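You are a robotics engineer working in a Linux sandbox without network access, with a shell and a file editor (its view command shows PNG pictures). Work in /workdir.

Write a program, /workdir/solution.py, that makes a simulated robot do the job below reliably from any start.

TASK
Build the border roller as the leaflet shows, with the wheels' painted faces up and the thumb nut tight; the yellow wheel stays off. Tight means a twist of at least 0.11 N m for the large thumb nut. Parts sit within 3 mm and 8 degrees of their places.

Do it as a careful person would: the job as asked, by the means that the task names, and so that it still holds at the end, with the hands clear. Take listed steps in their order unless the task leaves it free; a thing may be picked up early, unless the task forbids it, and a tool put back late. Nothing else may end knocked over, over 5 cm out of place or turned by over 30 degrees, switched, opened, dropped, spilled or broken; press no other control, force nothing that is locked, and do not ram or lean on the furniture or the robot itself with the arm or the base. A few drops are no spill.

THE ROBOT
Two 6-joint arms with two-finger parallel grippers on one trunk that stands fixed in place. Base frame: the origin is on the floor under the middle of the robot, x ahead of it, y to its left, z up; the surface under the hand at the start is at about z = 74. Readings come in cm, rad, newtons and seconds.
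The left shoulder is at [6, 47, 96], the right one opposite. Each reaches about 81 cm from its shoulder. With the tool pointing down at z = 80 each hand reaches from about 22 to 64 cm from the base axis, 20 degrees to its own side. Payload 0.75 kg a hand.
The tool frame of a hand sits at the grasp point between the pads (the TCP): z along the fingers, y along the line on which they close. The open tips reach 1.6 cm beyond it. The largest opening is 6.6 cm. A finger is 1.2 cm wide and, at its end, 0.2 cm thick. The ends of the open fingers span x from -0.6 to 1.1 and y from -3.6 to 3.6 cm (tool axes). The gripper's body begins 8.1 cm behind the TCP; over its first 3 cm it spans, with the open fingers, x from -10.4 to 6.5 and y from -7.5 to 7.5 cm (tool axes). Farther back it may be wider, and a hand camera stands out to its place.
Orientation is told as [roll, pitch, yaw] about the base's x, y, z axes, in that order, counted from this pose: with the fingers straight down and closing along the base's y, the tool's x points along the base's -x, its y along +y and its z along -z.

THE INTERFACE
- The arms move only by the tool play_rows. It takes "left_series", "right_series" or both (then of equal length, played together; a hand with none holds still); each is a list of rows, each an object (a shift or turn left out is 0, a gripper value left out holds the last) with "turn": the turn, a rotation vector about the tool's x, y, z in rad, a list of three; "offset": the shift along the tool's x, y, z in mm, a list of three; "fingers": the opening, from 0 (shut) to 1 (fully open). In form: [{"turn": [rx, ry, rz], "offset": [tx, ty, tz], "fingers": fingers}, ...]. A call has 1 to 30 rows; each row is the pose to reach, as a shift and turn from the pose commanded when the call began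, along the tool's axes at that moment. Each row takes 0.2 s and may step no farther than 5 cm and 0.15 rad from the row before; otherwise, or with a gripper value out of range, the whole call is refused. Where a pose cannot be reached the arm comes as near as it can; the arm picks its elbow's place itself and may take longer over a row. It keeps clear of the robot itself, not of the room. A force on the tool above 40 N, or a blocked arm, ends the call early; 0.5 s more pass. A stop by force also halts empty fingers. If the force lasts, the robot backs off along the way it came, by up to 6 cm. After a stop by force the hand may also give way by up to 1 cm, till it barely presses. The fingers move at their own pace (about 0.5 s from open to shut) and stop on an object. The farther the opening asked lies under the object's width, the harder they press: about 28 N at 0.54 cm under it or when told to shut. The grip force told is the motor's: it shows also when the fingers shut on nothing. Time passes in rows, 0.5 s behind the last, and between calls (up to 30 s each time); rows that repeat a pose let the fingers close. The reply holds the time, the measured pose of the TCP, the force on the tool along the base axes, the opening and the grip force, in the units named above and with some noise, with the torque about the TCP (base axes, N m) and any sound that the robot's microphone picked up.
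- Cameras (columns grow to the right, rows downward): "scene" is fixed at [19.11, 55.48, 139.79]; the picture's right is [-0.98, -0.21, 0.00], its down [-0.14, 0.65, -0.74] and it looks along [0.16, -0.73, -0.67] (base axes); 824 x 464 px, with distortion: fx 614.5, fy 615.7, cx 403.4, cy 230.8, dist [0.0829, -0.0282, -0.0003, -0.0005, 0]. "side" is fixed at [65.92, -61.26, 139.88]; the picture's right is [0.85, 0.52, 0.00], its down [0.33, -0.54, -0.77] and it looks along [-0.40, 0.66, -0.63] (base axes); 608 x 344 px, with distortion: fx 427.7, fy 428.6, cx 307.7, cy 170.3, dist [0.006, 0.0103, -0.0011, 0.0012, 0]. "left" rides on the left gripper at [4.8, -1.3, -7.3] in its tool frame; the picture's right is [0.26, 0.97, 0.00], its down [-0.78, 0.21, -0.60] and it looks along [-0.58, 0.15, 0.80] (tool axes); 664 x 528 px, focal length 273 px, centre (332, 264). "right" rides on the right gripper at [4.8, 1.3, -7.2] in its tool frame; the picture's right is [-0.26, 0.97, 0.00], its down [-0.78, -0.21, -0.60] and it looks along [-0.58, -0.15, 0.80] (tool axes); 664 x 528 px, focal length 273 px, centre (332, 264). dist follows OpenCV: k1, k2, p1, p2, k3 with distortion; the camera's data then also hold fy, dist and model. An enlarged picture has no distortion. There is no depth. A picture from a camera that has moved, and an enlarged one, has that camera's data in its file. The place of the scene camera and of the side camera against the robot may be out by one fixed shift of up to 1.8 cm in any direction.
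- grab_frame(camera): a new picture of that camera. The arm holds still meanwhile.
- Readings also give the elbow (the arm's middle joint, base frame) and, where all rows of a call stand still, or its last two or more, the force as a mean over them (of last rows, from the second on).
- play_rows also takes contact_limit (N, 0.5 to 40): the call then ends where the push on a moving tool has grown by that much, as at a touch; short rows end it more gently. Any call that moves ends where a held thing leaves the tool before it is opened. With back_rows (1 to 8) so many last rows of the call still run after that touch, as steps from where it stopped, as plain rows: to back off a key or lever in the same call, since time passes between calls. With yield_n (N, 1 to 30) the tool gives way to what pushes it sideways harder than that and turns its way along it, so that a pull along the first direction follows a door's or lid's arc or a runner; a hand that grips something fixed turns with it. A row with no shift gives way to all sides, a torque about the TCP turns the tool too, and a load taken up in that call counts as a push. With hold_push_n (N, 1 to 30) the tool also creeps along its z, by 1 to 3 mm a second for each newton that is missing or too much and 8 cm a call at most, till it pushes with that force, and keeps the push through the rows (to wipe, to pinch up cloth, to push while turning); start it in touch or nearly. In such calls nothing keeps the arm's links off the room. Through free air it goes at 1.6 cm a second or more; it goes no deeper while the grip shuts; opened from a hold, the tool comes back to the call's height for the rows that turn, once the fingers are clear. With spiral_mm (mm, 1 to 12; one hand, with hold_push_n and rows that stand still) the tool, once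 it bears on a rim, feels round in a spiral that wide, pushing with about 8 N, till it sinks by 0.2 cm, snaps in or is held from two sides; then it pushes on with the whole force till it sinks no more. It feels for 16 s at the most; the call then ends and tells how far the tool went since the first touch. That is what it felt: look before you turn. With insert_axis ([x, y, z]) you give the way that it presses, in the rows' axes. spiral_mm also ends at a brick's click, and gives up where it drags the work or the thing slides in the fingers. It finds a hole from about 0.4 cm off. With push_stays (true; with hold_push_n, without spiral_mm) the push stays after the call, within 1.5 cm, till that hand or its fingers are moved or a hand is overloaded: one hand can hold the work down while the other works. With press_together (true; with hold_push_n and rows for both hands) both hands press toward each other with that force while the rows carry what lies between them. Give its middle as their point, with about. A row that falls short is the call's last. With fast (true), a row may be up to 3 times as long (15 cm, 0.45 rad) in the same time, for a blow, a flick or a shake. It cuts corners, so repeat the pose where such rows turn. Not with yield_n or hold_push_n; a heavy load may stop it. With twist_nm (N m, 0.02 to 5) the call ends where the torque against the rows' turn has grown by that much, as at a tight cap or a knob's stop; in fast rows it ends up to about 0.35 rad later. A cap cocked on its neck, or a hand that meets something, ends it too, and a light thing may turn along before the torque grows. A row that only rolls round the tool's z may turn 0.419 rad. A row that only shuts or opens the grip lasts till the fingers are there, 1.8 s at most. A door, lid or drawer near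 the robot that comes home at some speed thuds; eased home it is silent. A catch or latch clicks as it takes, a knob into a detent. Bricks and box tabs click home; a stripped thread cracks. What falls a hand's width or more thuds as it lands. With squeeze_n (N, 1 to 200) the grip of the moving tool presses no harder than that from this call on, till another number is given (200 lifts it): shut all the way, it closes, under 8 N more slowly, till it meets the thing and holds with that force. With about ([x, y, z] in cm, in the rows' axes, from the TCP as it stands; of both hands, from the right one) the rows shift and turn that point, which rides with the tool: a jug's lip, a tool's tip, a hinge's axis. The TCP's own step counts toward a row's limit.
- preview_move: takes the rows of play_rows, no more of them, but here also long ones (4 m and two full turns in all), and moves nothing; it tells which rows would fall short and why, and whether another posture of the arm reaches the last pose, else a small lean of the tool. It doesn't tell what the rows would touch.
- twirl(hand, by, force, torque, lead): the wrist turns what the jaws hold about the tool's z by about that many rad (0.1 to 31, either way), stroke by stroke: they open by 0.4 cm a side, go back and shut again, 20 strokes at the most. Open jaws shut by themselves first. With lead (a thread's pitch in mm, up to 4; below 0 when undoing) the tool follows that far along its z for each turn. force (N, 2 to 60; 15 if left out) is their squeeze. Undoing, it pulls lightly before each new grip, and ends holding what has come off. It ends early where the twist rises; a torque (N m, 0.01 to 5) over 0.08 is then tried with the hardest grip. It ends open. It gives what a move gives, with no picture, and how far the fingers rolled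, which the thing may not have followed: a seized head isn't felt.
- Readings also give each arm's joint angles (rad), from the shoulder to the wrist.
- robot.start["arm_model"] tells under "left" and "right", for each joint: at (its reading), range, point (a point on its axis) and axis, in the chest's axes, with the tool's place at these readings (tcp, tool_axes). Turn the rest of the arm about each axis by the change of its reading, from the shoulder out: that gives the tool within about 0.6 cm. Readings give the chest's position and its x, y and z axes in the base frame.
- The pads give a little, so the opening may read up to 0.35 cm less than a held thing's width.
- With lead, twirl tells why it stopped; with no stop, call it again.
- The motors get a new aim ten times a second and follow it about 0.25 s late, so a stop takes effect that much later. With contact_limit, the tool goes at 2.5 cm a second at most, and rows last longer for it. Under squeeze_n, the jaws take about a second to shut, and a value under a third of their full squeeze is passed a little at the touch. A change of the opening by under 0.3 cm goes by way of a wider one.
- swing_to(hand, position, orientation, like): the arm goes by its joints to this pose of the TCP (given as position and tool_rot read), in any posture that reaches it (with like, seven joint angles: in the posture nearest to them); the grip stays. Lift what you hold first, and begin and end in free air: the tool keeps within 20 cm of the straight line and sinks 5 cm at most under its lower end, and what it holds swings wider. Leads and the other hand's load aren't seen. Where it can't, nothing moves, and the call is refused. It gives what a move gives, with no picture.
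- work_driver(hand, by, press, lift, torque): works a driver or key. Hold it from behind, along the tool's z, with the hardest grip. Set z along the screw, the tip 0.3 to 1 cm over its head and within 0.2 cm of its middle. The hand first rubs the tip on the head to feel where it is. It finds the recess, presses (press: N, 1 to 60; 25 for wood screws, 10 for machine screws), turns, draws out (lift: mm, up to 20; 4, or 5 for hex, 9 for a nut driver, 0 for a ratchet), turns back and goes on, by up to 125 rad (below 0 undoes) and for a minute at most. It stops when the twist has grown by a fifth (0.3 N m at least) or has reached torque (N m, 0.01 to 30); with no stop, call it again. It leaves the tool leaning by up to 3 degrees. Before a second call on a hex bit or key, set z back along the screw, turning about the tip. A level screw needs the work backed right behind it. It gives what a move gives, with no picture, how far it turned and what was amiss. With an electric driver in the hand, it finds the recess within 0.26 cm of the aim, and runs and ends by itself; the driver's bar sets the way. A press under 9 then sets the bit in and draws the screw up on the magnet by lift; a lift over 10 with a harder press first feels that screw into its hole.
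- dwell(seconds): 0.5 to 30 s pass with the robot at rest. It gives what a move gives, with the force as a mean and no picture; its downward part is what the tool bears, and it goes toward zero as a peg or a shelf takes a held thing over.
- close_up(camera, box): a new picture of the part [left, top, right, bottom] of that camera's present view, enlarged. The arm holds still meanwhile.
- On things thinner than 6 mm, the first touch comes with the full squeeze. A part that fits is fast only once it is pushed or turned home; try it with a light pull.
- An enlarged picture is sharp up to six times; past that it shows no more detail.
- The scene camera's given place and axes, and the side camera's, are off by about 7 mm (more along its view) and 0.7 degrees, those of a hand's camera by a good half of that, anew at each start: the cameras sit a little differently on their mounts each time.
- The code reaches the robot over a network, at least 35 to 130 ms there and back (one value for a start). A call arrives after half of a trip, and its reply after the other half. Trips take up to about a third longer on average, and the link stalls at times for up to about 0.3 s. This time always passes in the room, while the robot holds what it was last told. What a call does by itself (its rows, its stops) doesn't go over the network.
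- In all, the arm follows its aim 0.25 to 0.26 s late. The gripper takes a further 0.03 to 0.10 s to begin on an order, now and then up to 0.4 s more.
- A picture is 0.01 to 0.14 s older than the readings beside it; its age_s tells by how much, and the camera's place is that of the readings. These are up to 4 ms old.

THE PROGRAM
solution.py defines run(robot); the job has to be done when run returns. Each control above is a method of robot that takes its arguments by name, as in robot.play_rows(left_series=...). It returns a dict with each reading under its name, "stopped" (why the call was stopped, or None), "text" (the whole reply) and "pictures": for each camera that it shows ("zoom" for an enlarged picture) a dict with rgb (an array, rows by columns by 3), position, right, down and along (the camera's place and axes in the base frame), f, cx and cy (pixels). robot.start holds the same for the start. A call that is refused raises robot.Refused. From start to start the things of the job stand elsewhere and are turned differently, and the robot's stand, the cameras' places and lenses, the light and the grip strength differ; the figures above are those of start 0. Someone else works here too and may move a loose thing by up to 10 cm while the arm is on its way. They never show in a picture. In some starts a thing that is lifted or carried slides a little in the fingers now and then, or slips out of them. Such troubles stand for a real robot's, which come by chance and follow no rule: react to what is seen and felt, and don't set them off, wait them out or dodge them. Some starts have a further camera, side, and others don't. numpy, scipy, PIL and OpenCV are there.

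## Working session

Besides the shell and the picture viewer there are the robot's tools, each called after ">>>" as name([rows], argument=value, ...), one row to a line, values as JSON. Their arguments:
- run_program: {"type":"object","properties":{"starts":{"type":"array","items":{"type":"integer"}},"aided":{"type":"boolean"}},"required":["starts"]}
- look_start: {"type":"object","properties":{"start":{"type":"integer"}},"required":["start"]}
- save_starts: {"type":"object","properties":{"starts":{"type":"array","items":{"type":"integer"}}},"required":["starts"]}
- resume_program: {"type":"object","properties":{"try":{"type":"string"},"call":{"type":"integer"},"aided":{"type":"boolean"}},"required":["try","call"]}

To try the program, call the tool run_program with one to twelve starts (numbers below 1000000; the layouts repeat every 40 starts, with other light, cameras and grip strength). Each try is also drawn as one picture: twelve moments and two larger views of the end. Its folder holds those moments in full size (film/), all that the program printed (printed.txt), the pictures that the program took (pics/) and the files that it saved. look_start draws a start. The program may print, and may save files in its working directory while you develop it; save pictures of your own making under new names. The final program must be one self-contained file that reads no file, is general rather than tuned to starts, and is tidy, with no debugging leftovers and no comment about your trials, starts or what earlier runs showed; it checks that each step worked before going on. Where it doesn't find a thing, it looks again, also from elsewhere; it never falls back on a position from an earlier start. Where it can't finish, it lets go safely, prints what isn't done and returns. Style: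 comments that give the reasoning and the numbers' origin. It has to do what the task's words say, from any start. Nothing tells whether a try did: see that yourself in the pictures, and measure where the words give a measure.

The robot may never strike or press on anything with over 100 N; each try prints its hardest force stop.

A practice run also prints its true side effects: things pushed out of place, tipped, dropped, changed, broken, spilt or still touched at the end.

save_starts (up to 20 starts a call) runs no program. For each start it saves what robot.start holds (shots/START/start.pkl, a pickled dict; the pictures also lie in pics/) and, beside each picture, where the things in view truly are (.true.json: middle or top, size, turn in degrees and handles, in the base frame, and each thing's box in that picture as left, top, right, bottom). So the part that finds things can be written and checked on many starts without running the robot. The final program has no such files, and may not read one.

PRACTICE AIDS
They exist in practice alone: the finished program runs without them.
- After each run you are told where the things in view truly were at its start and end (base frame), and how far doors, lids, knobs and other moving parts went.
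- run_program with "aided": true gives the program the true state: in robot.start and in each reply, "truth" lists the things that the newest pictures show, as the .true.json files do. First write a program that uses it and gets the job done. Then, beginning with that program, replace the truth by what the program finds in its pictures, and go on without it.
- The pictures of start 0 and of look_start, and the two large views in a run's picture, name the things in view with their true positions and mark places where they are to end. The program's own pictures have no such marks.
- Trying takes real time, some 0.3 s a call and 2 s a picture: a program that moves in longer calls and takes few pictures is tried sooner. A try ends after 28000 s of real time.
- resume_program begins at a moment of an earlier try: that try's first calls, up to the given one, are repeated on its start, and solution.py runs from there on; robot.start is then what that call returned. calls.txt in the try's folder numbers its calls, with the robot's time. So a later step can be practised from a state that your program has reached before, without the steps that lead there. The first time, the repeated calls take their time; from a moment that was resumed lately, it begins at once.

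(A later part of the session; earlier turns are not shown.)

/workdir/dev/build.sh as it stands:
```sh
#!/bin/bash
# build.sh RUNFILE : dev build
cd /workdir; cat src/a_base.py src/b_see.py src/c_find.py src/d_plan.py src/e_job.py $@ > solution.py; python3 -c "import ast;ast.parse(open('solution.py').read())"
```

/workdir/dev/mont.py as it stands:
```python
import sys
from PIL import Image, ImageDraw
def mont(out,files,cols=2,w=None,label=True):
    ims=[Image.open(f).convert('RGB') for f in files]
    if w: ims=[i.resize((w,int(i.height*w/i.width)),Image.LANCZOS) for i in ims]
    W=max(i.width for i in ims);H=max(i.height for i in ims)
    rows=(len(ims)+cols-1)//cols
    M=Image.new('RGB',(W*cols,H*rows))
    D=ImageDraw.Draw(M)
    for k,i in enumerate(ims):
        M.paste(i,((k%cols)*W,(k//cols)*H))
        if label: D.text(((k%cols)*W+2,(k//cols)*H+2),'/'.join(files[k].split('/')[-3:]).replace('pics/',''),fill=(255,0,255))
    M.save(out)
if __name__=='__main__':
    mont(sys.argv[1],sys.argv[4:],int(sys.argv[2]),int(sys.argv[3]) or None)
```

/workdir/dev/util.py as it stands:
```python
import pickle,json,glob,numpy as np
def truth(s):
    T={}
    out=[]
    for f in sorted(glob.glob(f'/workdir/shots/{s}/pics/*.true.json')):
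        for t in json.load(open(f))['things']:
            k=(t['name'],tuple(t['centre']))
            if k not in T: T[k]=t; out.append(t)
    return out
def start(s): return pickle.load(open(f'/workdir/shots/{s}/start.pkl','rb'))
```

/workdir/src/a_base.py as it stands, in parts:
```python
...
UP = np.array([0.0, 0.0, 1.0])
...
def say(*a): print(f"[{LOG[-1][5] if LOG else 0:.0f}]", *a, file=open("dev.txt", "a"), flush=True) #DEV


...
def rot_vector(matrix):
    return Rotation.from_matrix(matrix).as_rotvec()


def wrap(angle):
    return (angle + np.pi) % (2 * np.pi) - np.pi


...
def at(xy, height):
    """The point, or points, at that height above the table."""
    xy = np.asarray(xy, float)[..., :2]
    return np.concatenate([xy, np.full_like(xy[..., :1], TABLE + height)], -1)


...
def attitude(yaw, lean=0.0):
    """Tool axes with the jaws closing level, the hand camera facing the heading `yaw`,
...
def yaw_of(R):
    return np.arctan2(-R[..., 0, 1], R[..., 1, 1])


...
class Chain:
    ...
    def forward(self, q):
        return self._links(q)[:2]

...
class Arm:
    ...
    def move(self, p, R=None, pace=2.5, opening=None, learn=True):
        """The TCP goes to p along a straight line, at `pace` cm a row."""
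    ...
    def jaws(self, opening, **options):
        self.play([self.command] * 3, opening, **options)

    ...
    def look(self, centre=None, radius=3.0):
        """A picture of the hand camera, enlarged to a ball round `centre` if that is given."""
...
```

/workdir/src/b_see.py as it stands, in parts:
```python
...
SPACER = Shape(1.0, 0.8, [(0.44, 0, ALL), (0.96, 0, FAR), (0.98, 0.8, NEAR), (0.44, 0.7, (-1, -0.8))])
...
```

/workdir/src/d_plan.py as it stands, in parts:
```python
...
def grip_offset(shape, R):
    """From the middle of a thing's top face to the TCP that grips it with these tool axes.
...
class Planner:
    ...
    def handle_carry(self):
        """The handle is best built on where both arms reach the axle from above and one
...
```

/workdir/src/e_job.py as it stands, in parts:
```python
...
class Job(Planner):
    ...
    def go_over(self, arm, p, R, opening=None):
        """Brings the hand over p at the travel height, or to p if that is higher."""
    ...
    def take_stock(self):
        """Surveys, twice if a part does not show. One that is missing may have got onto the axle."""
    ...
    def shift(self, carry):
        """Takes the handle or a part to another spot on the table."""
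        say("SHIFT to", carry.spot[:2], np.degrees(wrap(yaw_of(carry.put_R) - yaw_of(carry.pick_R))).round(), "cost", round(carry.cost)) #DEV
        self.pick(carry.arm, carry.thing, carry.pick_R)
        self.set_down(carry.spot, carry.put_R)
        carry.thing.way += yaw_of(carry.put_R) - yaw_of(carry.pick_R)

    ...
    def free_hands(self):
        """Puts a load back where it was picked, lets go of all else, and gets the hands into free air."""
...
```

```bash
cd /workdir; cat dev/pic.py; ls runs/027_start73 runs/027_start73/film; sed -n 1,16p runs/027_start73/dev.txt | cut -c1-200; sed -n 38,60p runs/027_start73/calls.txt
```

```text
"""pic.py RUN T0 T1 : the pictures taken between these times"""
import sys,glob
run,t0,t1=sys.argv[1],float(sys.argv[2]),float(sys.argv[3])
pics=sorted((p for p in glob.glob(f'/workdir/runs/{run}/pics/*.png') if '/000_' not in p),key=lambda p:int(p.split('/')[-1].split('_')[0]))
T=[float(w[1]) for w in (l.split() for l in open(f'/workdir/runs/{run}/calls.txt')) if w[0].isdigit() and w[3] in('close_up','grab_frame')]
if len(T)!=len(pics): print('count differs',len(T),len(pics),file=sys.stderr)
print(*[p for p,t in zip(pics,T) if t0<=t<=t1])
runs/027_start73:
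calls.txt
dev.txt
film
film.png
log.pkl
pics
printed.txt
solution.py
survey1.pkl
survey2.pkl

runs/027_start73/film:
00_0s.png
01_22s.png
02_50s.png
03_82s.png
04_102s.png
05_132s.png
06_160s.png
07_217s.png
08_259s.png
09_308s.png
10_383s.png
11_448s.png
[58] survey [('blue', [57.0, 19.9]), ('green', [43.2, -20.6]), ('red', [46.7, 18.3]), ('yellow', [56.1, -7.0]), ('spacer', [63.0, -8.4]), ('spacer', [51.6, -17.1]), ('spacer', [37.7, -8.8]), ('nut', [
[58]   errors [ 0.51  0.16  0.23 -1.05 -1.72 -4.07] [1.83 3.76 5.43] [-0.37 -0.48 -0.3 ]
[58]   errors [-1.8  -0.28  0.54  4.69 -0.35 -3.58] [ 1.33  3.09 -5.76] [-0.17  0.04 -0.07]
[58] SHIFT to [30.  2.] 0.0 cost 46
[58] PICK handle [43.6  8.4] left -60.0 0.0
[79]   work [-3.68  3.9 ] 0.58
[80]   work [ 0.12 -0.57] 0.57
[85]   closing [ 0.64 -0.66 -1.67]
[86]   grip 0.72
[94]   set down [ 0.29 -0.56  2.2 ]
[97] THREAD cost 2 -15.0
[97] PICK spacer [37.66 -8.77] right 45.0 0.0
[105]   find spacer [-11.64 -22.66] 0.1 spacer
[105] SETBACK the spacer part is not where it was
[162] survey [('blue', [57.0, 19.9]), ('green', [43.2, -20.5]), ('red', [46.7, 18.3]), ('yellow', [56.0, -7.0]), ('spacer', [51.5, -17.1]), ('spacer', [35.7, -11.3]), ('spacer', [62.8, -8.3]), ('nut',
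[162]   errors [ 0.41  0.12  0.41 -0.96 -1.89 -4.17] [1.98 3.27 5.23] [-0.41 -0.39 -0.22]
38 58.1 s grab_frame
39 76.0 s play_rows
40 79.1 s play_rows
41 79.2 s close_up
42 80.3 s play_rows
43 80.5 s close_up
44 80.7 s preview_move
45 82.0 s play_rows
46 83.0 s play_rows
47 84.0 s play_rows
48 85.1 s play_rows
49 86.5 s play_rows
50 88.2 s play_rows
51 91.0 s play_rows
52 92.0 s play_rows
53 93.0 s play_rows
54 94.1 s play_rows
55 95.5 s play_rows
56 97.4 s play_rows
57 101.9 s play_rows
58 104.7 s play_rows
59 104.8 s close_up
60 106.5 s play_rows
```

View /workdir/runs/027_start73/film.png

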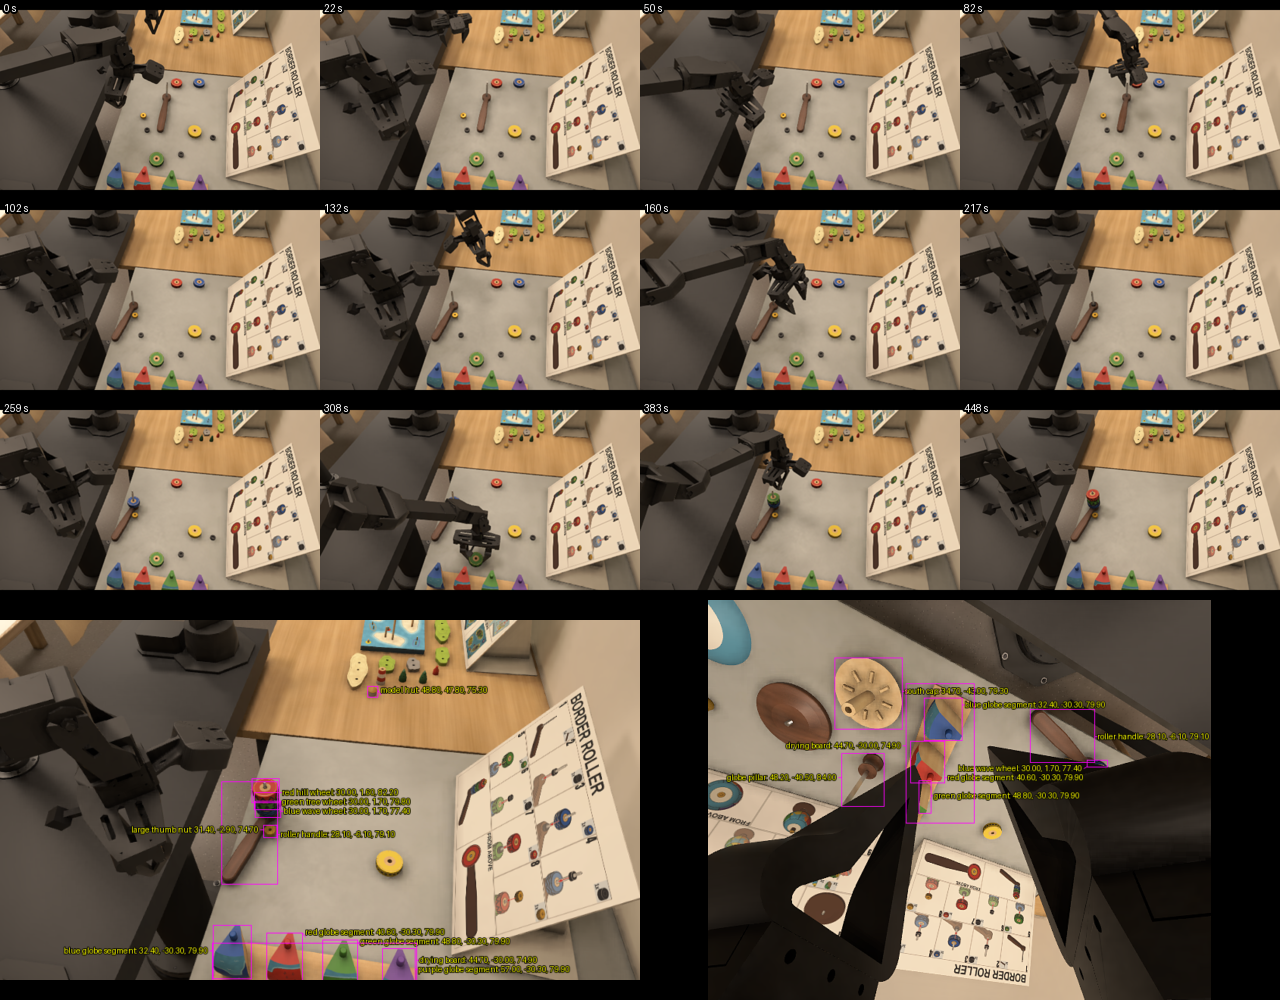

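View /workdir/runs/027_start76/film.png

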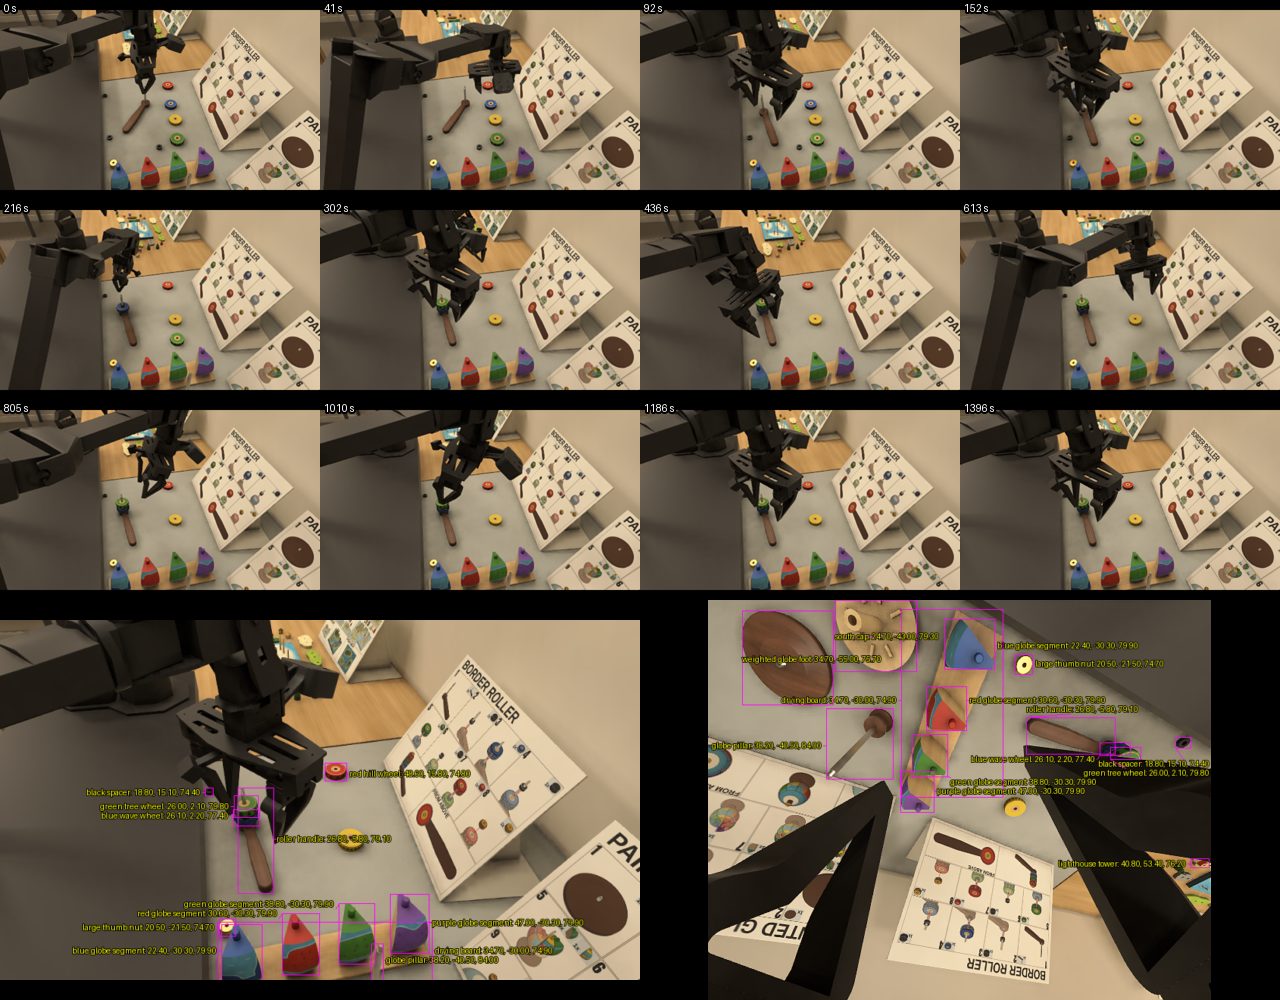

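```bash
cd /workdir; cat dev/probe3.py; echo ------; cat dev/resume_head.py; grep -l "fall short" runs/*/printed.txt | head
```

```text
def run(robot):
    import re
    job = Job(robot)
    job.free_hands()
    arm = job.arms[1]
    y = -10
    R0 = attitude(arm.outward(at((30, y), 0)))
    for opening in (4.1, 6.6):
      job.go_over(arm, at((30, y), 16), R0, opening)
      base_p, base_R = arm.chain.forward(arm.command)
      for yaw in (-180, 0, 90) if opening < 5 else (90,):
        R = attitude(np.radians(yaw), 0)
        res = []
        for x in (17.5, 17.8, 18, 18.2, 18.4, 18.6, 18.8, 19, 19.3, 19.6, 20, 20.5, 21, 21.5, 22, 22.5, 23, 24, 25, 26, 27, 28, 29):
            rows = [{"offset": (10 * base_R.T @ (at((x, y), h + 1.6) - base_p)).tolist(), "turn": rot_vector(base_R.T @ R).tolist()} for h in (14, -3)]
            t = robot.preview_move(**{arm.side + "_series": rows})["text"]
            m = re.search(r'short by ([0-9.]+)', t)
            res.append((x, round(float(m[1]) - 3, 1) if m else None))
        say(opening, yaw, res)
    for lean in (10, 15, 20, 25, 30, 40):
        R = attitude(np.pi, np.radians(lean)); res = []
        for x in (18, 18.2, 18.4, 18.6, 18.8, 19, 19.3):
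            p = at((x, y), 1.4) + grip_offset(NUT, R)
            rows = [{"offset": (10 * base_R.T @ (p + h * UP - base_p)).tolist(), "turn": rot_vector(base_R.T @ R).tolist()} for h in (14, 0)]
            t = robot.preview_move(**{arm.side + "_series": rows})["text"]
            m = re.search(r'short by ([0-9.]+)', t)
            res.append((x, float(m[1]) if m else None))
        say("lean", lean, res)
------


def load(robot, name):
    S = pickle.load(open(name, "rb"))
    class F: start = S["start"]
    job = Job(F); job.robot = robot
    for k, a in enumerate(job.arms):
        a.robot = robot; a.errors, a.lag, a.command, a.mat_colour, a.clear = (S[n][k] for n in ("errors", "lag", "command", "mat", "clear")); a._take(robot.start)
    job.busy = [a for a in job.arms if a.side in S["busy"]]
    job.holder = ([a for a in job.arms if a.side == S.get("holder")] + [None])[0]
    T = [Thing(*t) for t in S["things"]]; job.parts, job.handle = T[:-1], T[-1]
    job.room = Room.__new__(Room); vars(job.room).update(S["room"]); job.built = S["built"]; job.S = S
    return job


def dump(job, name, **more):
    S = dict(errors=[a.errors for a in job.arms], lag=[a.lag for a in job.arms], command=[a.command for a in job.arms], mat=[a.mat_colour for a in job.arms], clear=[a.clear for a in job.arms],
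             busy=[a.side for a in job.busy], things=[(t.kind, t.p, t.way) for t in job.others()], room=vars(job.room), built=job.built, start=job.S["start"] if hasattr(job, "S") else job.robot.start,
             holder=job.holder and job.holder.side, **more)
    pickle.dump(S, open(name, "wb"))


def brief(reply, side):
    return " | ".join(l for l in reply["text"].split("\n") if not l.startswith(("chest", "left" if side == "right" else "right")) and "elbow" not in l)
runs/004_start0/printed.txt
runs/015_start18/printed.txt
```

```bash
cd /workdir; cat > dev/probe4.py <<'E'

def run(robot):
    import re
    job = Job(robot)
    job.free_hands()
    arm = job.arms[0]
    y = 15
    def ok(poses, show=False):
        base_p, base_R = arm.chain.forward(arm.command)
        rows = [{"offset": (10 * base_R.T @ (p - base_p)).tolist(), "turn": rot_vector(base_R.T @ R).tolist()} for p, R in poses]
        t = robot.preview_move(**{arm.side + "_series": rows})["text"]
        if show: say(t)
        return "fall short" not in t
    for opening in (3.6, 2.6, 0.0):
      for yaw0, leans in ((-170, (0, 10, 20, 30, 40, 55)), (0, (-10, -20, -30)), (-90, (0,))):
        job.go_over(arm, at((30, y), 16), attitude(np.radians(yaw0), 0), opening)
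        for dyaw in (0, 20) if opening > 3 else (0,):
          for lean in leans:
            R = attitude(np.radians((-180 if yaw0 == -170 else yaw0) + dyaw), np.radians(lean))
            res = []
            for mode in ("down", "level"):
                lo, hi = 13.0, 30.0
                for _ in range(8):
                    x = (lo + hi) / 2
                    p = at((x, y), 0.8) + grip_offset(SPACER, R)
                    first = p + 15 * UP if mode == "down" else p + (31 - x, 0, 0)
                    if ok([(at((30, y), 16), R), (first, R), (p, R)]): hi = x
                    else: lo = x
                res.append(round(hi, 2))
            say("opening", opening, "yaw", yaw0 + dyaw, "lean", lean, res)
    R = attitude(np.pi, 0.35); job.go_over(arm, at((30, y), 16), attitude(np.radians(-170), 0), 3.6)
    p = at((17, y), 0.8) + grip_offset(SPACER, R)
    ok([(p + 15 * UP, R), (p, R)], True)
    job.go_over(arm, p, R)
    arm.move(p + 3 * UP, R)
    say(arm.reply["text"]); say(arm.reply["stopped"], arm.p, arm.command - arm.q)
    arm.jaws(3.6); say(arm.p); say(arm.reply["text"])
    arm.look()
    robot.grab_frame(camera="scene")
E
dev/build.sh dev/probe4.py
```

```text
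(no output)
```

>>> run_program(starts=[76])

```text
start 76: the program ran to its end; ended at 89 s after 665 calls; force stops 0; side effects: none; picture: runs/028_start76/film.png
truly, at the start (base frame, cm): roller handle middle [31.1, -1.1, 79.1], turned -126.0 degrees; black spacer middle [19.7, -9.9, 74.4], turned -159.0 degrees; blue wave wheel middle [46.3, 2.3, 74.8], turned -11.0 degrees; black spacer middle [18.8, 15.1, 74.4], turned -141.0 degrees; green tree wheel middle [43.6, -16.5, 74.8], turned 20.0 degrees; black spacer middle [36.6, -18.2, 74.4], turned -44.0 degrees; red hill wheel middle [48.6, 15.8, 74.8], turned 159.0 degrees; large thumb nut middle [20.5, -21.5, 74.7], turned -48.0 degrees; red globe segment middle [30.6, -30.3, 79.9], turned -90.0 degrees; green globe segment middle [38.8, -30.3, 79.9], turned -90.0 degrees; yellow road wheel middle [45.7, -7.0, 74.8], turned -129.0 degrees; blue globe segment middle [22.4, -30.3, 79.9], turned -90.0 degrees; drying board middle [34.7, -30.0, 74.9], turned -90.0 degrees; purple globe segment middle [47.0, -30.3, 79.9], turned -90.0 degrees; globe pillar middle [38.2, -40.5, 84.0], turned -180.0 degrees; model hut middle [38.8, 47.8, 75.3], turned 180.0 degrees
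truly, at the end (base frame, cm): roller handle middle [31.1, -1.1, 79.1], turned -126.0 degrees; black spacer middle [19.7, -9.9, 74.4], turned -159.0 degrees; blue wave wheel middle [46.3, 2.3, 74.8], turned -11.0 degrees; black spacer middle [18.8, 15.1, 74.4], turned -141.0 degrees; green tree wheel middle [43.6, -16.5, 74.8], turned 20.0 degrees; black spacer middle [36.6, -18.2, 74.4], turned -44.0 degrees; red hill wheel middle [48.6, 15.8, 74.8], turned 159.0 degrees; large thumb nut middle [20.5, -21.5, 74.7], turned -48.0 degrees; red globe segment middle [30.6, -30.3, 79.9], turned -90.0 degrees; blue globe segment middle [22.4, -30.3, 79.9], turned -90.0 degrees; green globe segment middle [38.8, -30.3, 79.9], turned -90.0 degrees; globe pillar middle [38.2, -40.5, 84.0], turned -180.0 degrees; drying board middle [34.7, -30.0, 74.9], turned -90.0 degrees; south cap middle [24.7, -43.0, 79.3], turned -90.0 degrees; purple globe segment middle [47.0, -30.3, 79.9], turned -90.0 degrees; yellow road wheel middle [45.7, -7.0, 74.8], turned -129.0 degrees
```

```bash
cd /workdir; cat runs/028_start76/dev.txt | cut -c1-700; ls runs/028_start76/pics
```

```text
[13] opening 3.6 yaw -170 lean 0 [20.64, 20.64]
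[13] opening 3.6 yaw -170 lean 10 [19.71, 19.44]
[13] opening 3.6 yaw -170 lean 20 [18.58, 18.25]
[13] opening 3.6 yaw -170 lean 30 [18.64, 17.71]
[13] opening 3.6 yaw -170 lean 40 [18.64, 17.25]
[13] opening 3.6 yaw -170 lean 55 [18.64, 16.85]
[13] opening 3.6 yaw -150 lean 0 [22.16, 21.83]
[13] opening 3.6 yaw -150 lean 10 [21.04, 20.77]
[13] opening 3.6 yaw -150 lean 20 [19.97, 19.84]
[13] opening 3.6 yaw -150 lean 30 [19.31, 18.78]
[13] opening 3.6 yaw -150 lean 40 [19.31, 18.31]
[13] opening 3.6 yaw -150 lean 55 [19.31, 17.85]
[28] opening 3.6 yaw 0 lean -10 [19.24, 21.17]
[28] opening 3.6 yaw 0 lean -20 [18.64, 17.91]
[28] opening 3.6 yaw 0 lean -30 [18.71, 17.32]
[28] opening 3.6 yaw 20 lean -10 [20.64, 20.64]
[28] opening 3.6 yaw 20 lean -20 [19.57, 19.31]
[28] opening 3.6 yaw 20 lean -30 [19.38, 18.38]
[37] opening 3.6 yaw -90 lean 0 [25.15, 24.89]
[37] opening 3.6 yaw -70 lean 0 [25.15, 24.89]
[42] opening 2.6 yaw -170 lean 0 [20.84, 20.64]
[42] opening 2.6 yaw -170 lean 10 [19.71, 19.44]
[42] opening 2.6 yaw -170 lean 20 [18.58, 18.25]
[42] opening 2.6 yaw -170 lean 30 [18.64, 17.71]
[42] opening 2.6 yaw -170 lean 40 [18.64, 17.25]
[42] opening 2.6 yaw -170 lean 55 [18.64, 16.85]
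[53] opening 2.6 yaw 0 lean -10 [19.24, 21.17]
[53] opening 2.6 yaw 0 lean -20 [18.64, 17.85]
[53] opening 2.6 yaw 0 lean -30 [18.64, 17.32]
[59] opening 2.6 yaw -90 lean 0 [25.09, 24.89]
[63] opening 0.0 yaw -170 lean 0 [20.77, 20.64]
[63] opening 0.0 yaw -170 lean 10 [19.71, 19.38]
[63] opening 0.0 yaw -170 lean 20 [18.58, 18.25]
[63] opening 0.0 yaw -170 lean 30 [18.64, 17.71]
[63] opening 0.0 yaw -170 lean 40 [18.64, 17.25]
[63] opening 0.0 yaw -170 lean 55 [18.64, 16.85]
[74] opening 0.0 yaw 0 lean -10 [19.24, 21.17]
[74] opening 0.0 yaw 0 lean -20 [18.64, 17.85]
[74] opening 0.0 yaw 0 lean -30 [18.71, 17.38]
[80] opening 0.0 yaw -90 lean 0 [25.15, 24.89]
[85] left hand would fall short: row 2 (row 2: the arm would meet the robot's body; short by 9.7 cm and 0.0 rad; no clear posture reaches the last pose from here)
[88] UNANCHORED [-0.01  0.16  0.03  0.05 -0.18 -0.08]
[88] clock: 87.5
left_position: [17.0, 14.93, 85.72]
left_tool_rot: [0.012, -0.345, 3.126]
left_ft_force: [0.6, -2.4, 5.5]
left_moment: [0.23, 0.1, -0.12]
left_grip_width: 3.57
left_grasp_force: 0.1
left_joint angles: [1.063, 0.255, 0.0, 2.002, 0.346, 1.075, -2.288]
left_elbow: [12.56, 35.31, 123.45]
left hand out of reach, approached as far as the arm can: row 2 (row 2: the arm would meet the robot's body; short by 0.4 cm and 0.0 rad)
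right_position: [26.66, -30.38, 106.81]
right_tool_rot: [0.002, -0.026, 0.679]
right_ft_force: [1.9, 0.6, 0.2]
right_moment: [-0.03, -0.01, -0.02]
right_grip_width: 6.59
right_grasp_force: 0.1
right_joint angles: [0.675, -0.326, 0.0, 1.883, 0.002, 1.56, -0.003]
right_elbow: [2.72, -49.41, 126.31]
left joints allow a turn about the tool's z of: [0.698, -5.236]
chest position: [0.0, 0.01, 95.99]
chest axes: [[1.0, 0.0, 0.0], [0.0, 1.0, 0.0], [0.0, 0.0, 1.0]]
[88] None [17.   14.93 85.72] [-0.01  0.16  0.03  0.05 -0.18 -0.08]
[89] [17.01 14.95 85.62]
[89] clock: 88.8
left_position: [17.01, 14.95, 85.62]
left_tool_rot: [0.012, -0.344, 3.128]
left_ft_force: [0.2, -2.3, 4.9]
left_mean force: [1.1, -1.96, 5.03]
left_moment: [0.18, 0.15, -0.08]
left_grip_width: 3.57
left_grasp_force: 0.2
left_joint angles: [1.063, 0.257, 0.0, 2.004, 0.346, 1.072, -2.288]
left_elbow: [12.56, 35.31, 123.45]
right_position: [26.66, -30.38, 106.82]
right_tool_rot: [0.002, -0.026, 0.679]
right_ft_force: [0.5, 0.8, 0.5]
right_mean force: [0.69, 0.62, -0.15]
right_moment: [0.0, -0.02, -0.01]
right_grip_width: 6.59
right_grasp_force: 0.1
right_joint angles: [0.675, -0.326, 0.0, 1.883, 0.002, 1.56, -0.003]
right_elbow: [2.72, -49.41, 126.31]
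left joints allow a turn about the tool's z of: [0.698, -5.236]
chest position: [0.0, 0.01, 95.99]
chest axes: [[1.0, 0.0, 0.0], [0.0, 1.0, 0.0], [0.0, 0.0, 1.0]]
000_left.json
000_left.png
000_right.json
000_right.png
000_scene.json
000_scene.png
000_side.json
000_side.png
677_left.json
677_left.png
678_scene.json
678_scene.png
```

```bash
cd /workdir; cat > dev/exp6.py <<'E'

def run(robot):
    job = Job(robot)
    job.free_hands()
    job.take_stock()
    carry = job.handle_carry()
    if carry is None: return
    def truth(tag):
        r = robot.grab_frame(camera="scene")
        T = r["truth"]; T = T["things"] if isinstance(T, dict) else T
        h = [t for t in T if "handle" in t["name"]]
        a = carry.arm
        print(tag, [(t["centre"], t["yaw"], t["tilt"], t["foot_top_z"]) for t in h], "tool yaw", np.degrees(yaw_of(a.R)).round(1), "lean", np.degrees(np.arcsin(-a.R[2, 0])).round(1), a.width, a.reply[a.side + "_grasp_force"], "SHORT" if "out of reach" in a.reply["text"] else "", flush=True)
    print("closing vs way", np.degrees(wrap(2 * (yaw_of(carry.pick_R) + np.pi / 2 - job.handle.way)) / 2).round(), "turn", np.degrees(wrap(yaw_of(carry.put_R) - yaw_of(carry.pick_R))).round())
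    bring = job.bring
    def b(*a, **k):
        r = bring(*a, **k); truth("  bring"); return r
    job.bring = b
    truth("  start")
    job.shift(carry)
    truth("  end  ")
E
dev/build.sh dev/exp6.py
```

```text
(no output)
```

>>> run_program(starts=[73,78,29], aided=true)

```text
start 73: the program ran to its end; ended at 94 s after 62 calls; force stops 0; side effects: none; picture: runs/029_start73/film.png
truly, at the start (base frame, cm): roller handle middle [42.7, 0.7, 79.1], turned -91.0 degrees; black spacer middle [51.3, -17.1, 74.4], turned 41.0 degrees; blue wave wheel middle [56.6, 19.9, 74.8], turned -91.0 degrees; black spacer middle [62.6, -8.4, 74.4], turned 41.0 degrees; green tree wheel middle [43.0, -20.5, 74.8], turned 169.0 degrees; black spacer middle [37.4, -8.8, 74.4], turned -107.0 degrees; red hill wheel middle [46.4, 18.2, 74.8], turned -17.0 degrees; large thumb nut middle [34.7, -2.6, 74.7], turned -99.0 degrees; blue globe segment middle [32.4, -30.3, 79.9], turned -90.0 degrees; red globe segment middle [40.6, -30.3, 79.9], turned -90.0 degrees; green globe segment middle [48.8, -30.3, 79.9], turned -90.0 degrees; drying board middle [44.7, -30.0, 74.9], turned -90.0 degrees; yellow road wheel middle [55.7, -7.0, 74.8], turned -129.0 degrees; purple globe segment middle [57.0, -30.3, 79.9], turned -90.0 degrees; south cap middle [34.7, -43.0, 79.3], turned -90.0 degrees; globe pillar middle [48.2, -40.5, 84.0], turned 180.0 degrees
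truly, at the end (base frame, cm): roller handle middle [28.1, -6.1, 79.1], turned -101.0 degrees; black spacer middle [51.3, -17.1, 74.4], turned 41.0 degrees; blue wave wheel middle [56.6, 19.9, 74.8], turned -91.0 degrees; black spacer middle [62.6, -8.4, 74.4], turned 41.0 degrees; green tree wheel middle [43.0, -20.5, 74.8], turned 169.0 degrees; black spacer middle [37.4, -8.8, 74.4], turned -107.0 degrees; red hill wheel middle [46.4, 18.2, 74.8], turned -17.0 degrees; large thumb nut middle [32.4, -7.3, 74.7], turned -93.0 degrees; blue globe segment middle [32.4, -30.3, 79.9], turned -90.0 degrees; red globe segment middle [40.6, -30.3, 79.9], turned -90.0 degrees; yellow road wheel middle [55.7, -7.0, 74.8], turned -129.0 degrees; south cap middle [34.7, -43.0, 79.3], turned -90.0 degrees; green globe segment middle [48.8, -30.3, 79.9], turned -90.0 degrees; drying board middle [44.7, -30.0, 74.9], turned -90.0 degrees; globe pillar middle [48.2, -40.5, 84.0], turned 180.0 degrees; purple globe segment middle [57.0, -30.3, 79.9], turned -90.0 degrees
closing vs way -57.0 turn 0.0
  start [([42.7, 0.7, 79.1], -91.0, 0, [74.0, 84.3])] tool yaw -43.8 lean 1.9 6.6 0.1 
  bring [([42.3, 1.0, 80.8], -92.0, 2, [75.4, 86.2])] tool yaw -60.2 lean -1.5 0.68 25.3 
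  bring [([29.1, -6.0, 81.6], -92.0, 1, [76.2, 87.0])] tool yaw -60.0 lean -0.7 0.68 25.9 
  bring [([28.3, -6.0, 80.0], -98.0, 6, [73.9, 86.1])] tool yaw -60.0 lean -0.2 0.68 26.2 
  bring [([28.2, -6.0, 79.6], -100.0, 3, [73.9, 85.2])] tool yaw -59.9 lean 0.0 0.69 25.7 
  bring [([28.1, -6.1, 79.1], -101.0, 0, [74.0, 84.3])] tool yaw -60.2 lean 0.3 0.69 26.0 
  end   [([28.1, -6.1, 79.1], -101.0, 0, [74.0, 84.3])] tool yaw -60.3 lean 0.1 2.5 0.1

start 78: the program ran to its end; ended at 96 s after 62 calls; force stops 0; side effects: none; picture: runs/029_start78/film.png
truly, at the start (base frame, cm): roller handle middle [41.2, 10.0, 79.1], turned -90.0 degrees; black spacer middle [33.7, -13.3, 74.4], turned 64.0 degrees; blue wave wheel middle [37.3, -5.2, 74.8], turned 124.0 degrees; black spacer middle [29.2, -18.5, 74.4], turned 64.0 degrees; green tree wheel middle [41.2, -20.0, 74.8], turned 125.0 degrees; black spacer middle [47.0, 7.3, 74.4], turned -162.0 degrees; red hill wheel middle [32.6, 15.6, 74.8], turned 162.0 degrees; large thumb nut middle [29.3, 3.9, 74.7], turned 65.0 degrees; red globe segment middle [35.6, -30.3, 79.9], turned -90.0 degrees; blue globe segment middle [27.4, -30.3, 79.9], turned -90.0 degrees; yellow road wheel middle [50.7, -7.0, 74.8], turned -129.0 degrees; green globe segment middle [43.8, -30.3, 79.9], turned -90.0 degrees; drying board middle [39.7, -30.0, 74.9], turned -90.0 degrees; purple globe segment middle [52.0, -30.3, 79.9], turned -90.0 degrees; globe pillar middle [43.2, -40.5, 84.0], turned 180.0 degrees; south cap middle [29.7, -43.0, 79.3], turned -90.0 degrees
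truly, at the end (base frame, cm): roller handle middle [23.8, -5.5, 79.1], turned -87.0 degrees; black spacer middle [33.7, -13.3, 74.4], turned 64.0 degrees; blue wave wheel middle [37.3, -5.2, 74.8], turned 124.0 degrees; black spacer middle [29.2, -18.5, 74.4], turned 64.0 degrees; green tree wheel middle [41.2, -20.0, 74.8], turned 125.0 degrees; black spacer middle [47.0, 7.3, 74.4], turned -162.0 degrees; red hill wheel middle [32.6, 15.6, 74.8], turned 162.0 degrees; large thumb nut middle [29.3, 3.9, 74.7], turned 65.0 degrees; blue globe segment middle [27.4, -30.3, 79.9], turned -90.0 degrees; red globe segment middle [35.6, -30.3, 79.9], turned -90.0 degrees; yellow road wheel middle [50.7, -7.0, 74.8], turned -129.0 degrees; green globe segment middle [43.8, -30.3, 79.9], turned -90.0 degrees; south cap middle [29.7, -43.0, 79.3], turned -90.0 degrees; drying board middle [39.7, -30.0, 74.9], turned -90.0 degrees; globe pillar middle [43.2, -40.5, 84.0], turned 180.0 degrees; purple globe segment middle [52.0, -30.3, 79.9], turned -90.0 degrees
closing vs way -60.0 turn 15.0
  start [([41.2, 10.0, 79.1], -90.0, 0, [74.0, 84.3])] tool yaw -40.3 lean 4.0 6.59 0.1 
  bring [([40.0, 10.5, 80.2], -96.0, 8, [73.9, 86.5])] tool yaw -60.0 lean -0.9 0.69 21.2 
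  bring [([24.2, -5.1, 81.2], -84.0, 9, [74.8, 87.7])] tool yaw -44.7 lean -0.1 0.7 21.1 
  bring [([24.1, -5.2, 80.2], -85.0, 8, [73.8, 86.5])] tool yaw -45.0 lean 0.0 0.7 20.8 
  bring [([23.9, -5.3, 79.5], -86.0, 3, [73.9, 85.1])] tool yaw -45.0 lean 0.0 0.7 21.5 
  bring [([23.9, -5.5, 79.2], -87.0, 0, [74.0, 84.3])] tool yaw -45.0 lean 0.4 0.7 21.3 
  end   [([23.8, -5.5, 79.1], -87.0, 0, [74.0, 84.3])] tool yaw -45.2 lean 0.1 2.52 0.1

start 29: the program ran to its end; ended at 96 s after 62 calls; force stops 0; side effects: none; picture: runs/029_start29/film.png
truly, at the start (base frame, cm): roller handle middle [37.0, -0.8, 79.1], turned -141.0 degrees; black spacer middle [24.0, -11.3, 74.4], turned 0.0 degrees; blue wave wheel middle [33.6, 17.6, 74.8], turned 118.0 degrees; black spacer middle [36.6, 24.4, 74.4], turned -170.0 degrees; green tree wheel middle [42.3, 12.3, 74.8], turned -86.0 degrees; black spacer middle [56.4, 2.9, 74.4], turned 66.0 degrees; red hill wheel middle [35.5, -19.1, 74.8], turned -69.0 degrees; large thumb nut middle [49.9, 3.4, 74.7], turned -27.0 degrees; red globe segment middle [35.6, -30.3, 79.9], turned -90.0 degrees; blue globe segment middle [27.4, -30.3, 79.9], turned -90.0 degrees; green globe segment middle [43.8, -30.3, 79.9], turned -90.0 degrees; yellow road wheel middle [50.7, -7.0, 74.8], turned -129.0 degrees; drying board middle [39.7, -30.0, 74.9], turned -90.0 degrees; purple globe segment middle [52.0, -30.3, 79.9], turned -90.0 degrees; globe pillar middle [43.2, -40.5, 84.0], turned 180.0 degrees; south cap middle [29.7, -43.0, 79.3], turned -90.0 degrees
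truly, at the end (base frame, cm): roller handle middle [27.6, -6.0, 79.1], turned -80.0 degrees; black spacer middle [24.0, -11.3, 74.4], turned 0.0 degrees; blue wave wheel middle [33.6, 17.6, 74.8], turned 118.0 degrees; black spacer middle [36.6, 24.4, 74.4], turned -170.0 degrees; green tree wheel middle [42.3, 12.3, 74.8], turned -86.0 degrees; black spacer middle [56.4, 2.9, 74.4], turned 66.0 degrees; red hill wheel middle [35.5, -19.1, 74.8], turned -69.0 degrees; large thumb nut middle [49.9, 3.4, 74.7], turned -27.0 degrees; blue globe segment middle [27.4, -30.3, 79.9], turned -90.0 degrees; red globe segment middle [35.6, -30.3, 79.9], turned -90.0 degrees; yellow road wheel middle [50.7, -7.0, 74.8], turned -129.0 degrees; green globe segment middle [43.8, -30.3, 79.9], turned -90.0 degrees; south cap middle [29.7, -43.0, 79.3], turned -90.0 degrees; drying board middle [39.7, -30.0, 74.9], turned -90.0 degrees; globe pillar middle [43.2, -40.5, 84.0], turned 180.0 degrees; purple globe segment middle [52.0, -30.3, 79.9], turned -90.0 degrees
closing vs way -39.0 turn 60.0
  start [([37.0, -0.8, 79.1], -141.0, 0, [74.0, 84.3])] tool yaw -39.2 lean -1.5 6.59 0.0 
  bring [([36.8, -0.4, 80.8], -140.0, 1, [75.5, 86.0])] tool yaw -90.1 lean 9.0 0.69 24.5 
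  bring [([27.6, -5.8, 81.7], -80.0, 1, [76.4, 87.0])] tool yaw -30.0 lean 9.7 0.69 24.1 
  bring [([27.7, -5.9, 81.3], -80.0, 1, [76.1, 86.6])] tool yaw -29.9 lean 10.0 0.69 24.2 
  bring [([27.7, -5.9, 79.9], -80.0, 1, [74.6, 85.2])] tool yaw -29.9 lean 10.0 0.69 24.1 
  bring [([27.6, -6.0, 79.2], -80.0, 0, [74.0, 84.3])] tool yaw -29.9 lean 10.0 0.69 24.2 
  end   [([27.6, -6.0, 79.1], -80.0, 0, [74.0, 84.3])] tool yaw -29.7 lean 10.4 2.51 0.2
```

```bash
cd /workdir; grep -B3 -A1 UNANCH runs/027_start45/dev.txt; python3 dev/mont.py dev/m.png 3 600 $(python3 dev/pic.py 027_start77 366 368) $(python3 dev/pic.py 027_start67 385 387) $(python3 dev/pic.py 027_start89 488 490); grep -h "stopped in" runs/02[47]*/dev.txt | cut -c1-260 | grep -v twist | head -4;  grep -h "STOPPED" runs/02[457]*/dev.txt | cut -c1-300 | head -4
```

```text
[286]   find spacer [-0.33 -0.43] 0.8 spacer
[291]   closing [ 0.43 -0.05 -0.71]
[293]   grip 1.82
[301] UNANCHORED [ 0.   -0.01 -0.    0.05 -0.01 -0.05]
[303]   set down [ 0.07 -0.31  0.99]
[516]    roll t=520.4 q7 -2.595->-0.201 of 2.600 M [-0.17, -0.03, -0.12] F [0.6, 1.0, 2.9] w 1.98 17.3 stopped in row 10 (left hand): the torque grew by the amount asked; th []
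[324] STOPPED stopped in row 7 (right hand): the held thing left the tool; the commanded pose is now the measured one [ 39.09 -27.83  88.81] 0.01 [2.8, 2.7, 4.6]
[324] SETBACK the right arm was stopped: stopped in row 7 (right hand): the held thing left the tool; the commanded pose is now the measured one
[561]    roll t=563.2 q7 -2.586->-0.402 of 2.600 M [-0.2, -0.11, -0.12] F [-7.5, 12.2, 0.0] w 2.25 19.0 stopped in row 9 (left hand): the torque grew by the amount asked; the []
[324] STOPPED stopped in row 7 (right hand): the held thing left the tool; the commanded pose is now the measured one [ 39.09 -27.83  88.81] 0.01 [2.8, 2.7, 4.6]
[328] STOPPED stopped in row 8 (left hand): the held thing left the tool; the commanded pose is now the measured one [29.69 21.14 89.21] 0.0 [0.8, 0.6, 0.0]
[287] STOPPED stopped in row 7 (left hand): the held thing left the tool; the commanded pose is now the measured one [29.5  28.78 89.34] 0.0 [0.0, -1.0, 5.0]
[285] STOPPED stopped in row 7 (left hand): the held thing left the tool; the commanded pose is now the measured one [30.11 23.72 89.36] 0.0 [1.4, -0.7, 3.2]
```

View /workdir/dev/m.png

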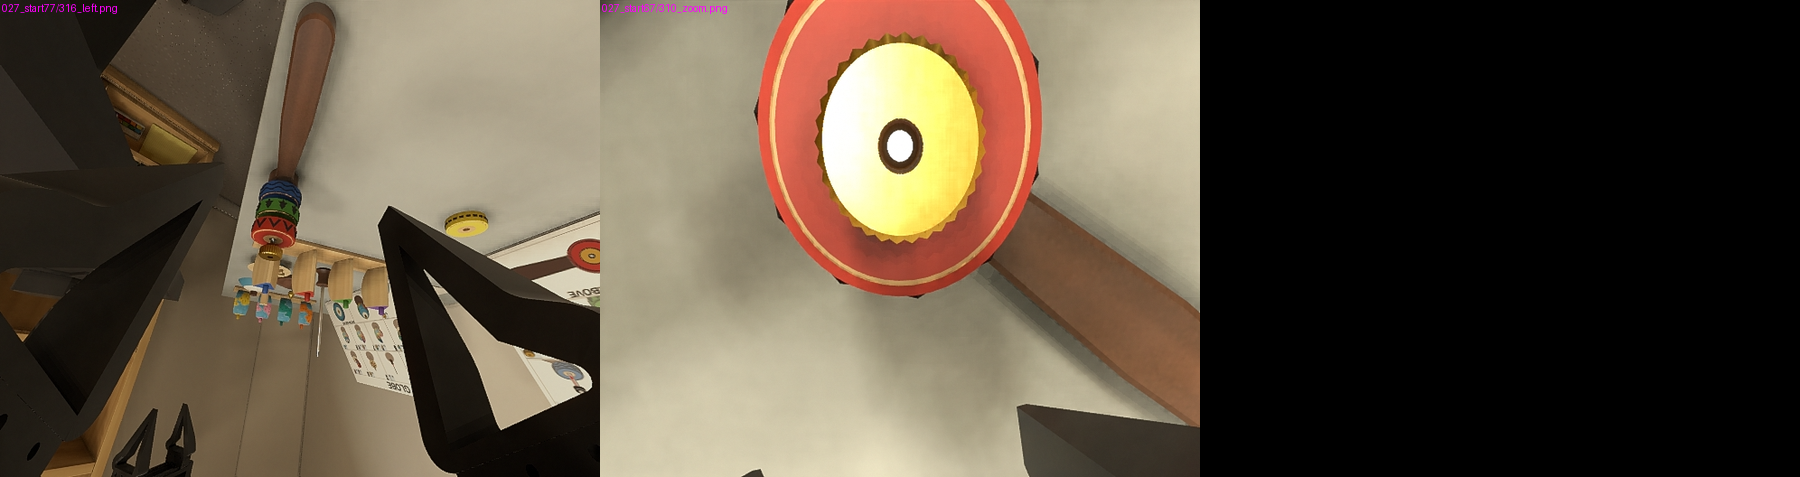

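```bash
cd /workdir; cat dev/off.py; echo -----; cat dev/t14.py; echo ----; cat dev/t14m.py; nproc
```

```text
"""offline harness: load the sources and a recorded survey"""
import sys,pickle,glob,numpy as np
sys.path.insert(0,'/workdir/dev')
from PIL import Image
from util import truth,start
np.set_printoptions(precision=2,suppress=True,linewidth=200)
def load_src(g,names):
    for n in names: exec(compile(open(f'/workdir/src/{n}.py').read(),n,'exec'),g)
class Fake:
    def __init__(s,st): s.start=st
def survey(g,s,run='009'):
    st,out=pickle.load(open(f'/workdir/runs/{run}_start{s}/survey.pkl','rb'))
    arms={h:g['Arm'](Fake(st),h) for h in('left','right')}
    views=[]
    for h,q,p in out:
        arms[h].q=q;views.append(g['View'](p,arms[h]))
    for a in arms.values(): g['learn_camera'](a,[v for v in views if v.arm is a])
    for v in views: v.update()
    return arms,views
STARTS=[3,4,9,13,18,22,27,31,33,35,36,37]
def parts(s):
    T=truth(s%40);P={}
    for t in T:
        n=t['name'];k={'black spacer':'spacer','blue wave wheel':'blue','green tree wheel':'green','red hill wheel':'red','yellow road wheel':'yellow','large thumb nut':'nut','roller handle':'handle'}.get(n)
        if k: P.setdefault(k,[]).append(t)
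    return P
def save(ims,cols,path='/workdir/dev/m.png'):
    ims=[np.clip(i,0,255).astype('u1') for i in ims]
    ims=[np.dstack([i]*3) if i.ndim==2 else i for i in ims]
    h=max(i.shape[0] for i in ims);w=max(i.shape[1] for i in ims)
    ims=[np.pad(i,((0,h-i.shape[0]),(0,w-i.shape[1]),(0,0))) for i in ims]
    while len(ims)%cols: ims.append(ims[0]*0)
    Image.fromarray(np.vstack([np.hstack(ims[i:i+cols]) for i in range(0,len(ims),cols)])).save(path)
def resurvey(g,run,n=1,quiet=True):
    """replays survey n of a run folder up to the plan view"""
    g['say']=(lambda *a:None) if quiet else print
    st,out=pickle.load(open(f'/workdir/runs/{run}/survey{n}.pkl','rb'))
    arms={h:g['Arm'](Fake(st),h) for h in('left','right')}
    import re
    L=[l for l in open(f'/workdir/runs/{run}/dev.txt') if 'errors' in l][2*n-2:2*n]
    for a,l in zip(arms.values(),L):
        v=np.array(re.findall(r'-?\d+\.\d*',l.split('errors')[1]),float);a.errors=np.r_[v[:6]/57.3,v[6:9]/10,v[9:]/57.3]
    views=[]
    for h,q,p in out:
        arms[h].q=q;views.append(g['View'](p,arms[h]))
    for a in arms.values(): g['learn_camera'](a,[v for v in views if v.arm is a])
    for v in views: v.update()
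    return arms,views
-----
from off import *
import time
load_src(globals(),['a_base','b_see','c_find','d_plan'])
def desc(R): return f"{np.degrees(np.arctan2(-R[0, 1], R[1, 1])):.0f}/{np.degrees(np.arcsin(-R[2, 0])):.0f}"
def world(s):
    st=start(s);P=Planner([Arm(Fake(st),h) for h in('left','right')]);T=parts(s)
    for k,ts in T.items():
        for t in ts:
            if k=='handle':
                w=np.radians(t['yaw']);P.handle=Thing(k,np.array(t['centre'])-7.95*heading(w),w)
            else: P.parts.append(Thing(k,t['centre']))
    r=Room.__new__(Room);pl=np.vstack([(t.p,t.end) for t in P.others()])
    r.leaflet=pl[:,0].max()+4;b=[t for t in truth(s) if t['name']=='drying board']
    r.board=min(pl[:,1].min()-3,b[0]['centre'][1]+4.75 if b else -99);r.left=pl[:,1].max()+5;r.near=max(17.5,pl[:,0].min()-4)
    r.failed=[];P.room=r;return P
def sim(P,s):
    o=[f'{s} n={len(P.parts)} h={P.handle.p[:2].round()} {np.degrees(P.handle.way):.0f}'];t0=time.time()
    for k in range(3):
        c=P.handle_carry()
        if c is None: o.append(f'stay({P.stay:.0f})');break
        P.handle.way+=rot_vector(c.put_R@c.pick_R.T)[2];P.handle.p=c.spot
        o.append(f'MOVE({P.stay:.0f}>{c.cost:.0f}) {c.arm.side[0]}{desc(c.pick_R)} to {c.spot[:2].round()} {np.degrees(wrap(P.handle.way)):.0f}')
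    n=0
    while P.built<7 and n<14:
        n+=1
        if not any(p.kind==ORDER[P.built] for p in P.parts): o.append('missing');P.built+=1;continue
        c=P.next_carry();o.append(f'{c.thing.kind[:2]}{">" if c.spot is not None else ":"}{c.arm.side[0]}{desc(c.pick_R).split("/")[1]}({c.cost:.0f})')
        if c.spot is None: P.parts.remove(c.thing);P.built+=1
        else: c.thing.p=c.spot
    print(*o,f'{time.time()-t0:.0f}s',flush=True)
if __name__=='__main__':
    for s in map(int,sys.argv[1:]): sim(world(s),s)
----
from t14 import *
import resource
for s in map(int,sys.argv[1:]):
    sim(world(s),s); print('maxrss MB',resource.getrusage(resource.RUSAGE_SELF).ru_maxrss//1024)
2
```

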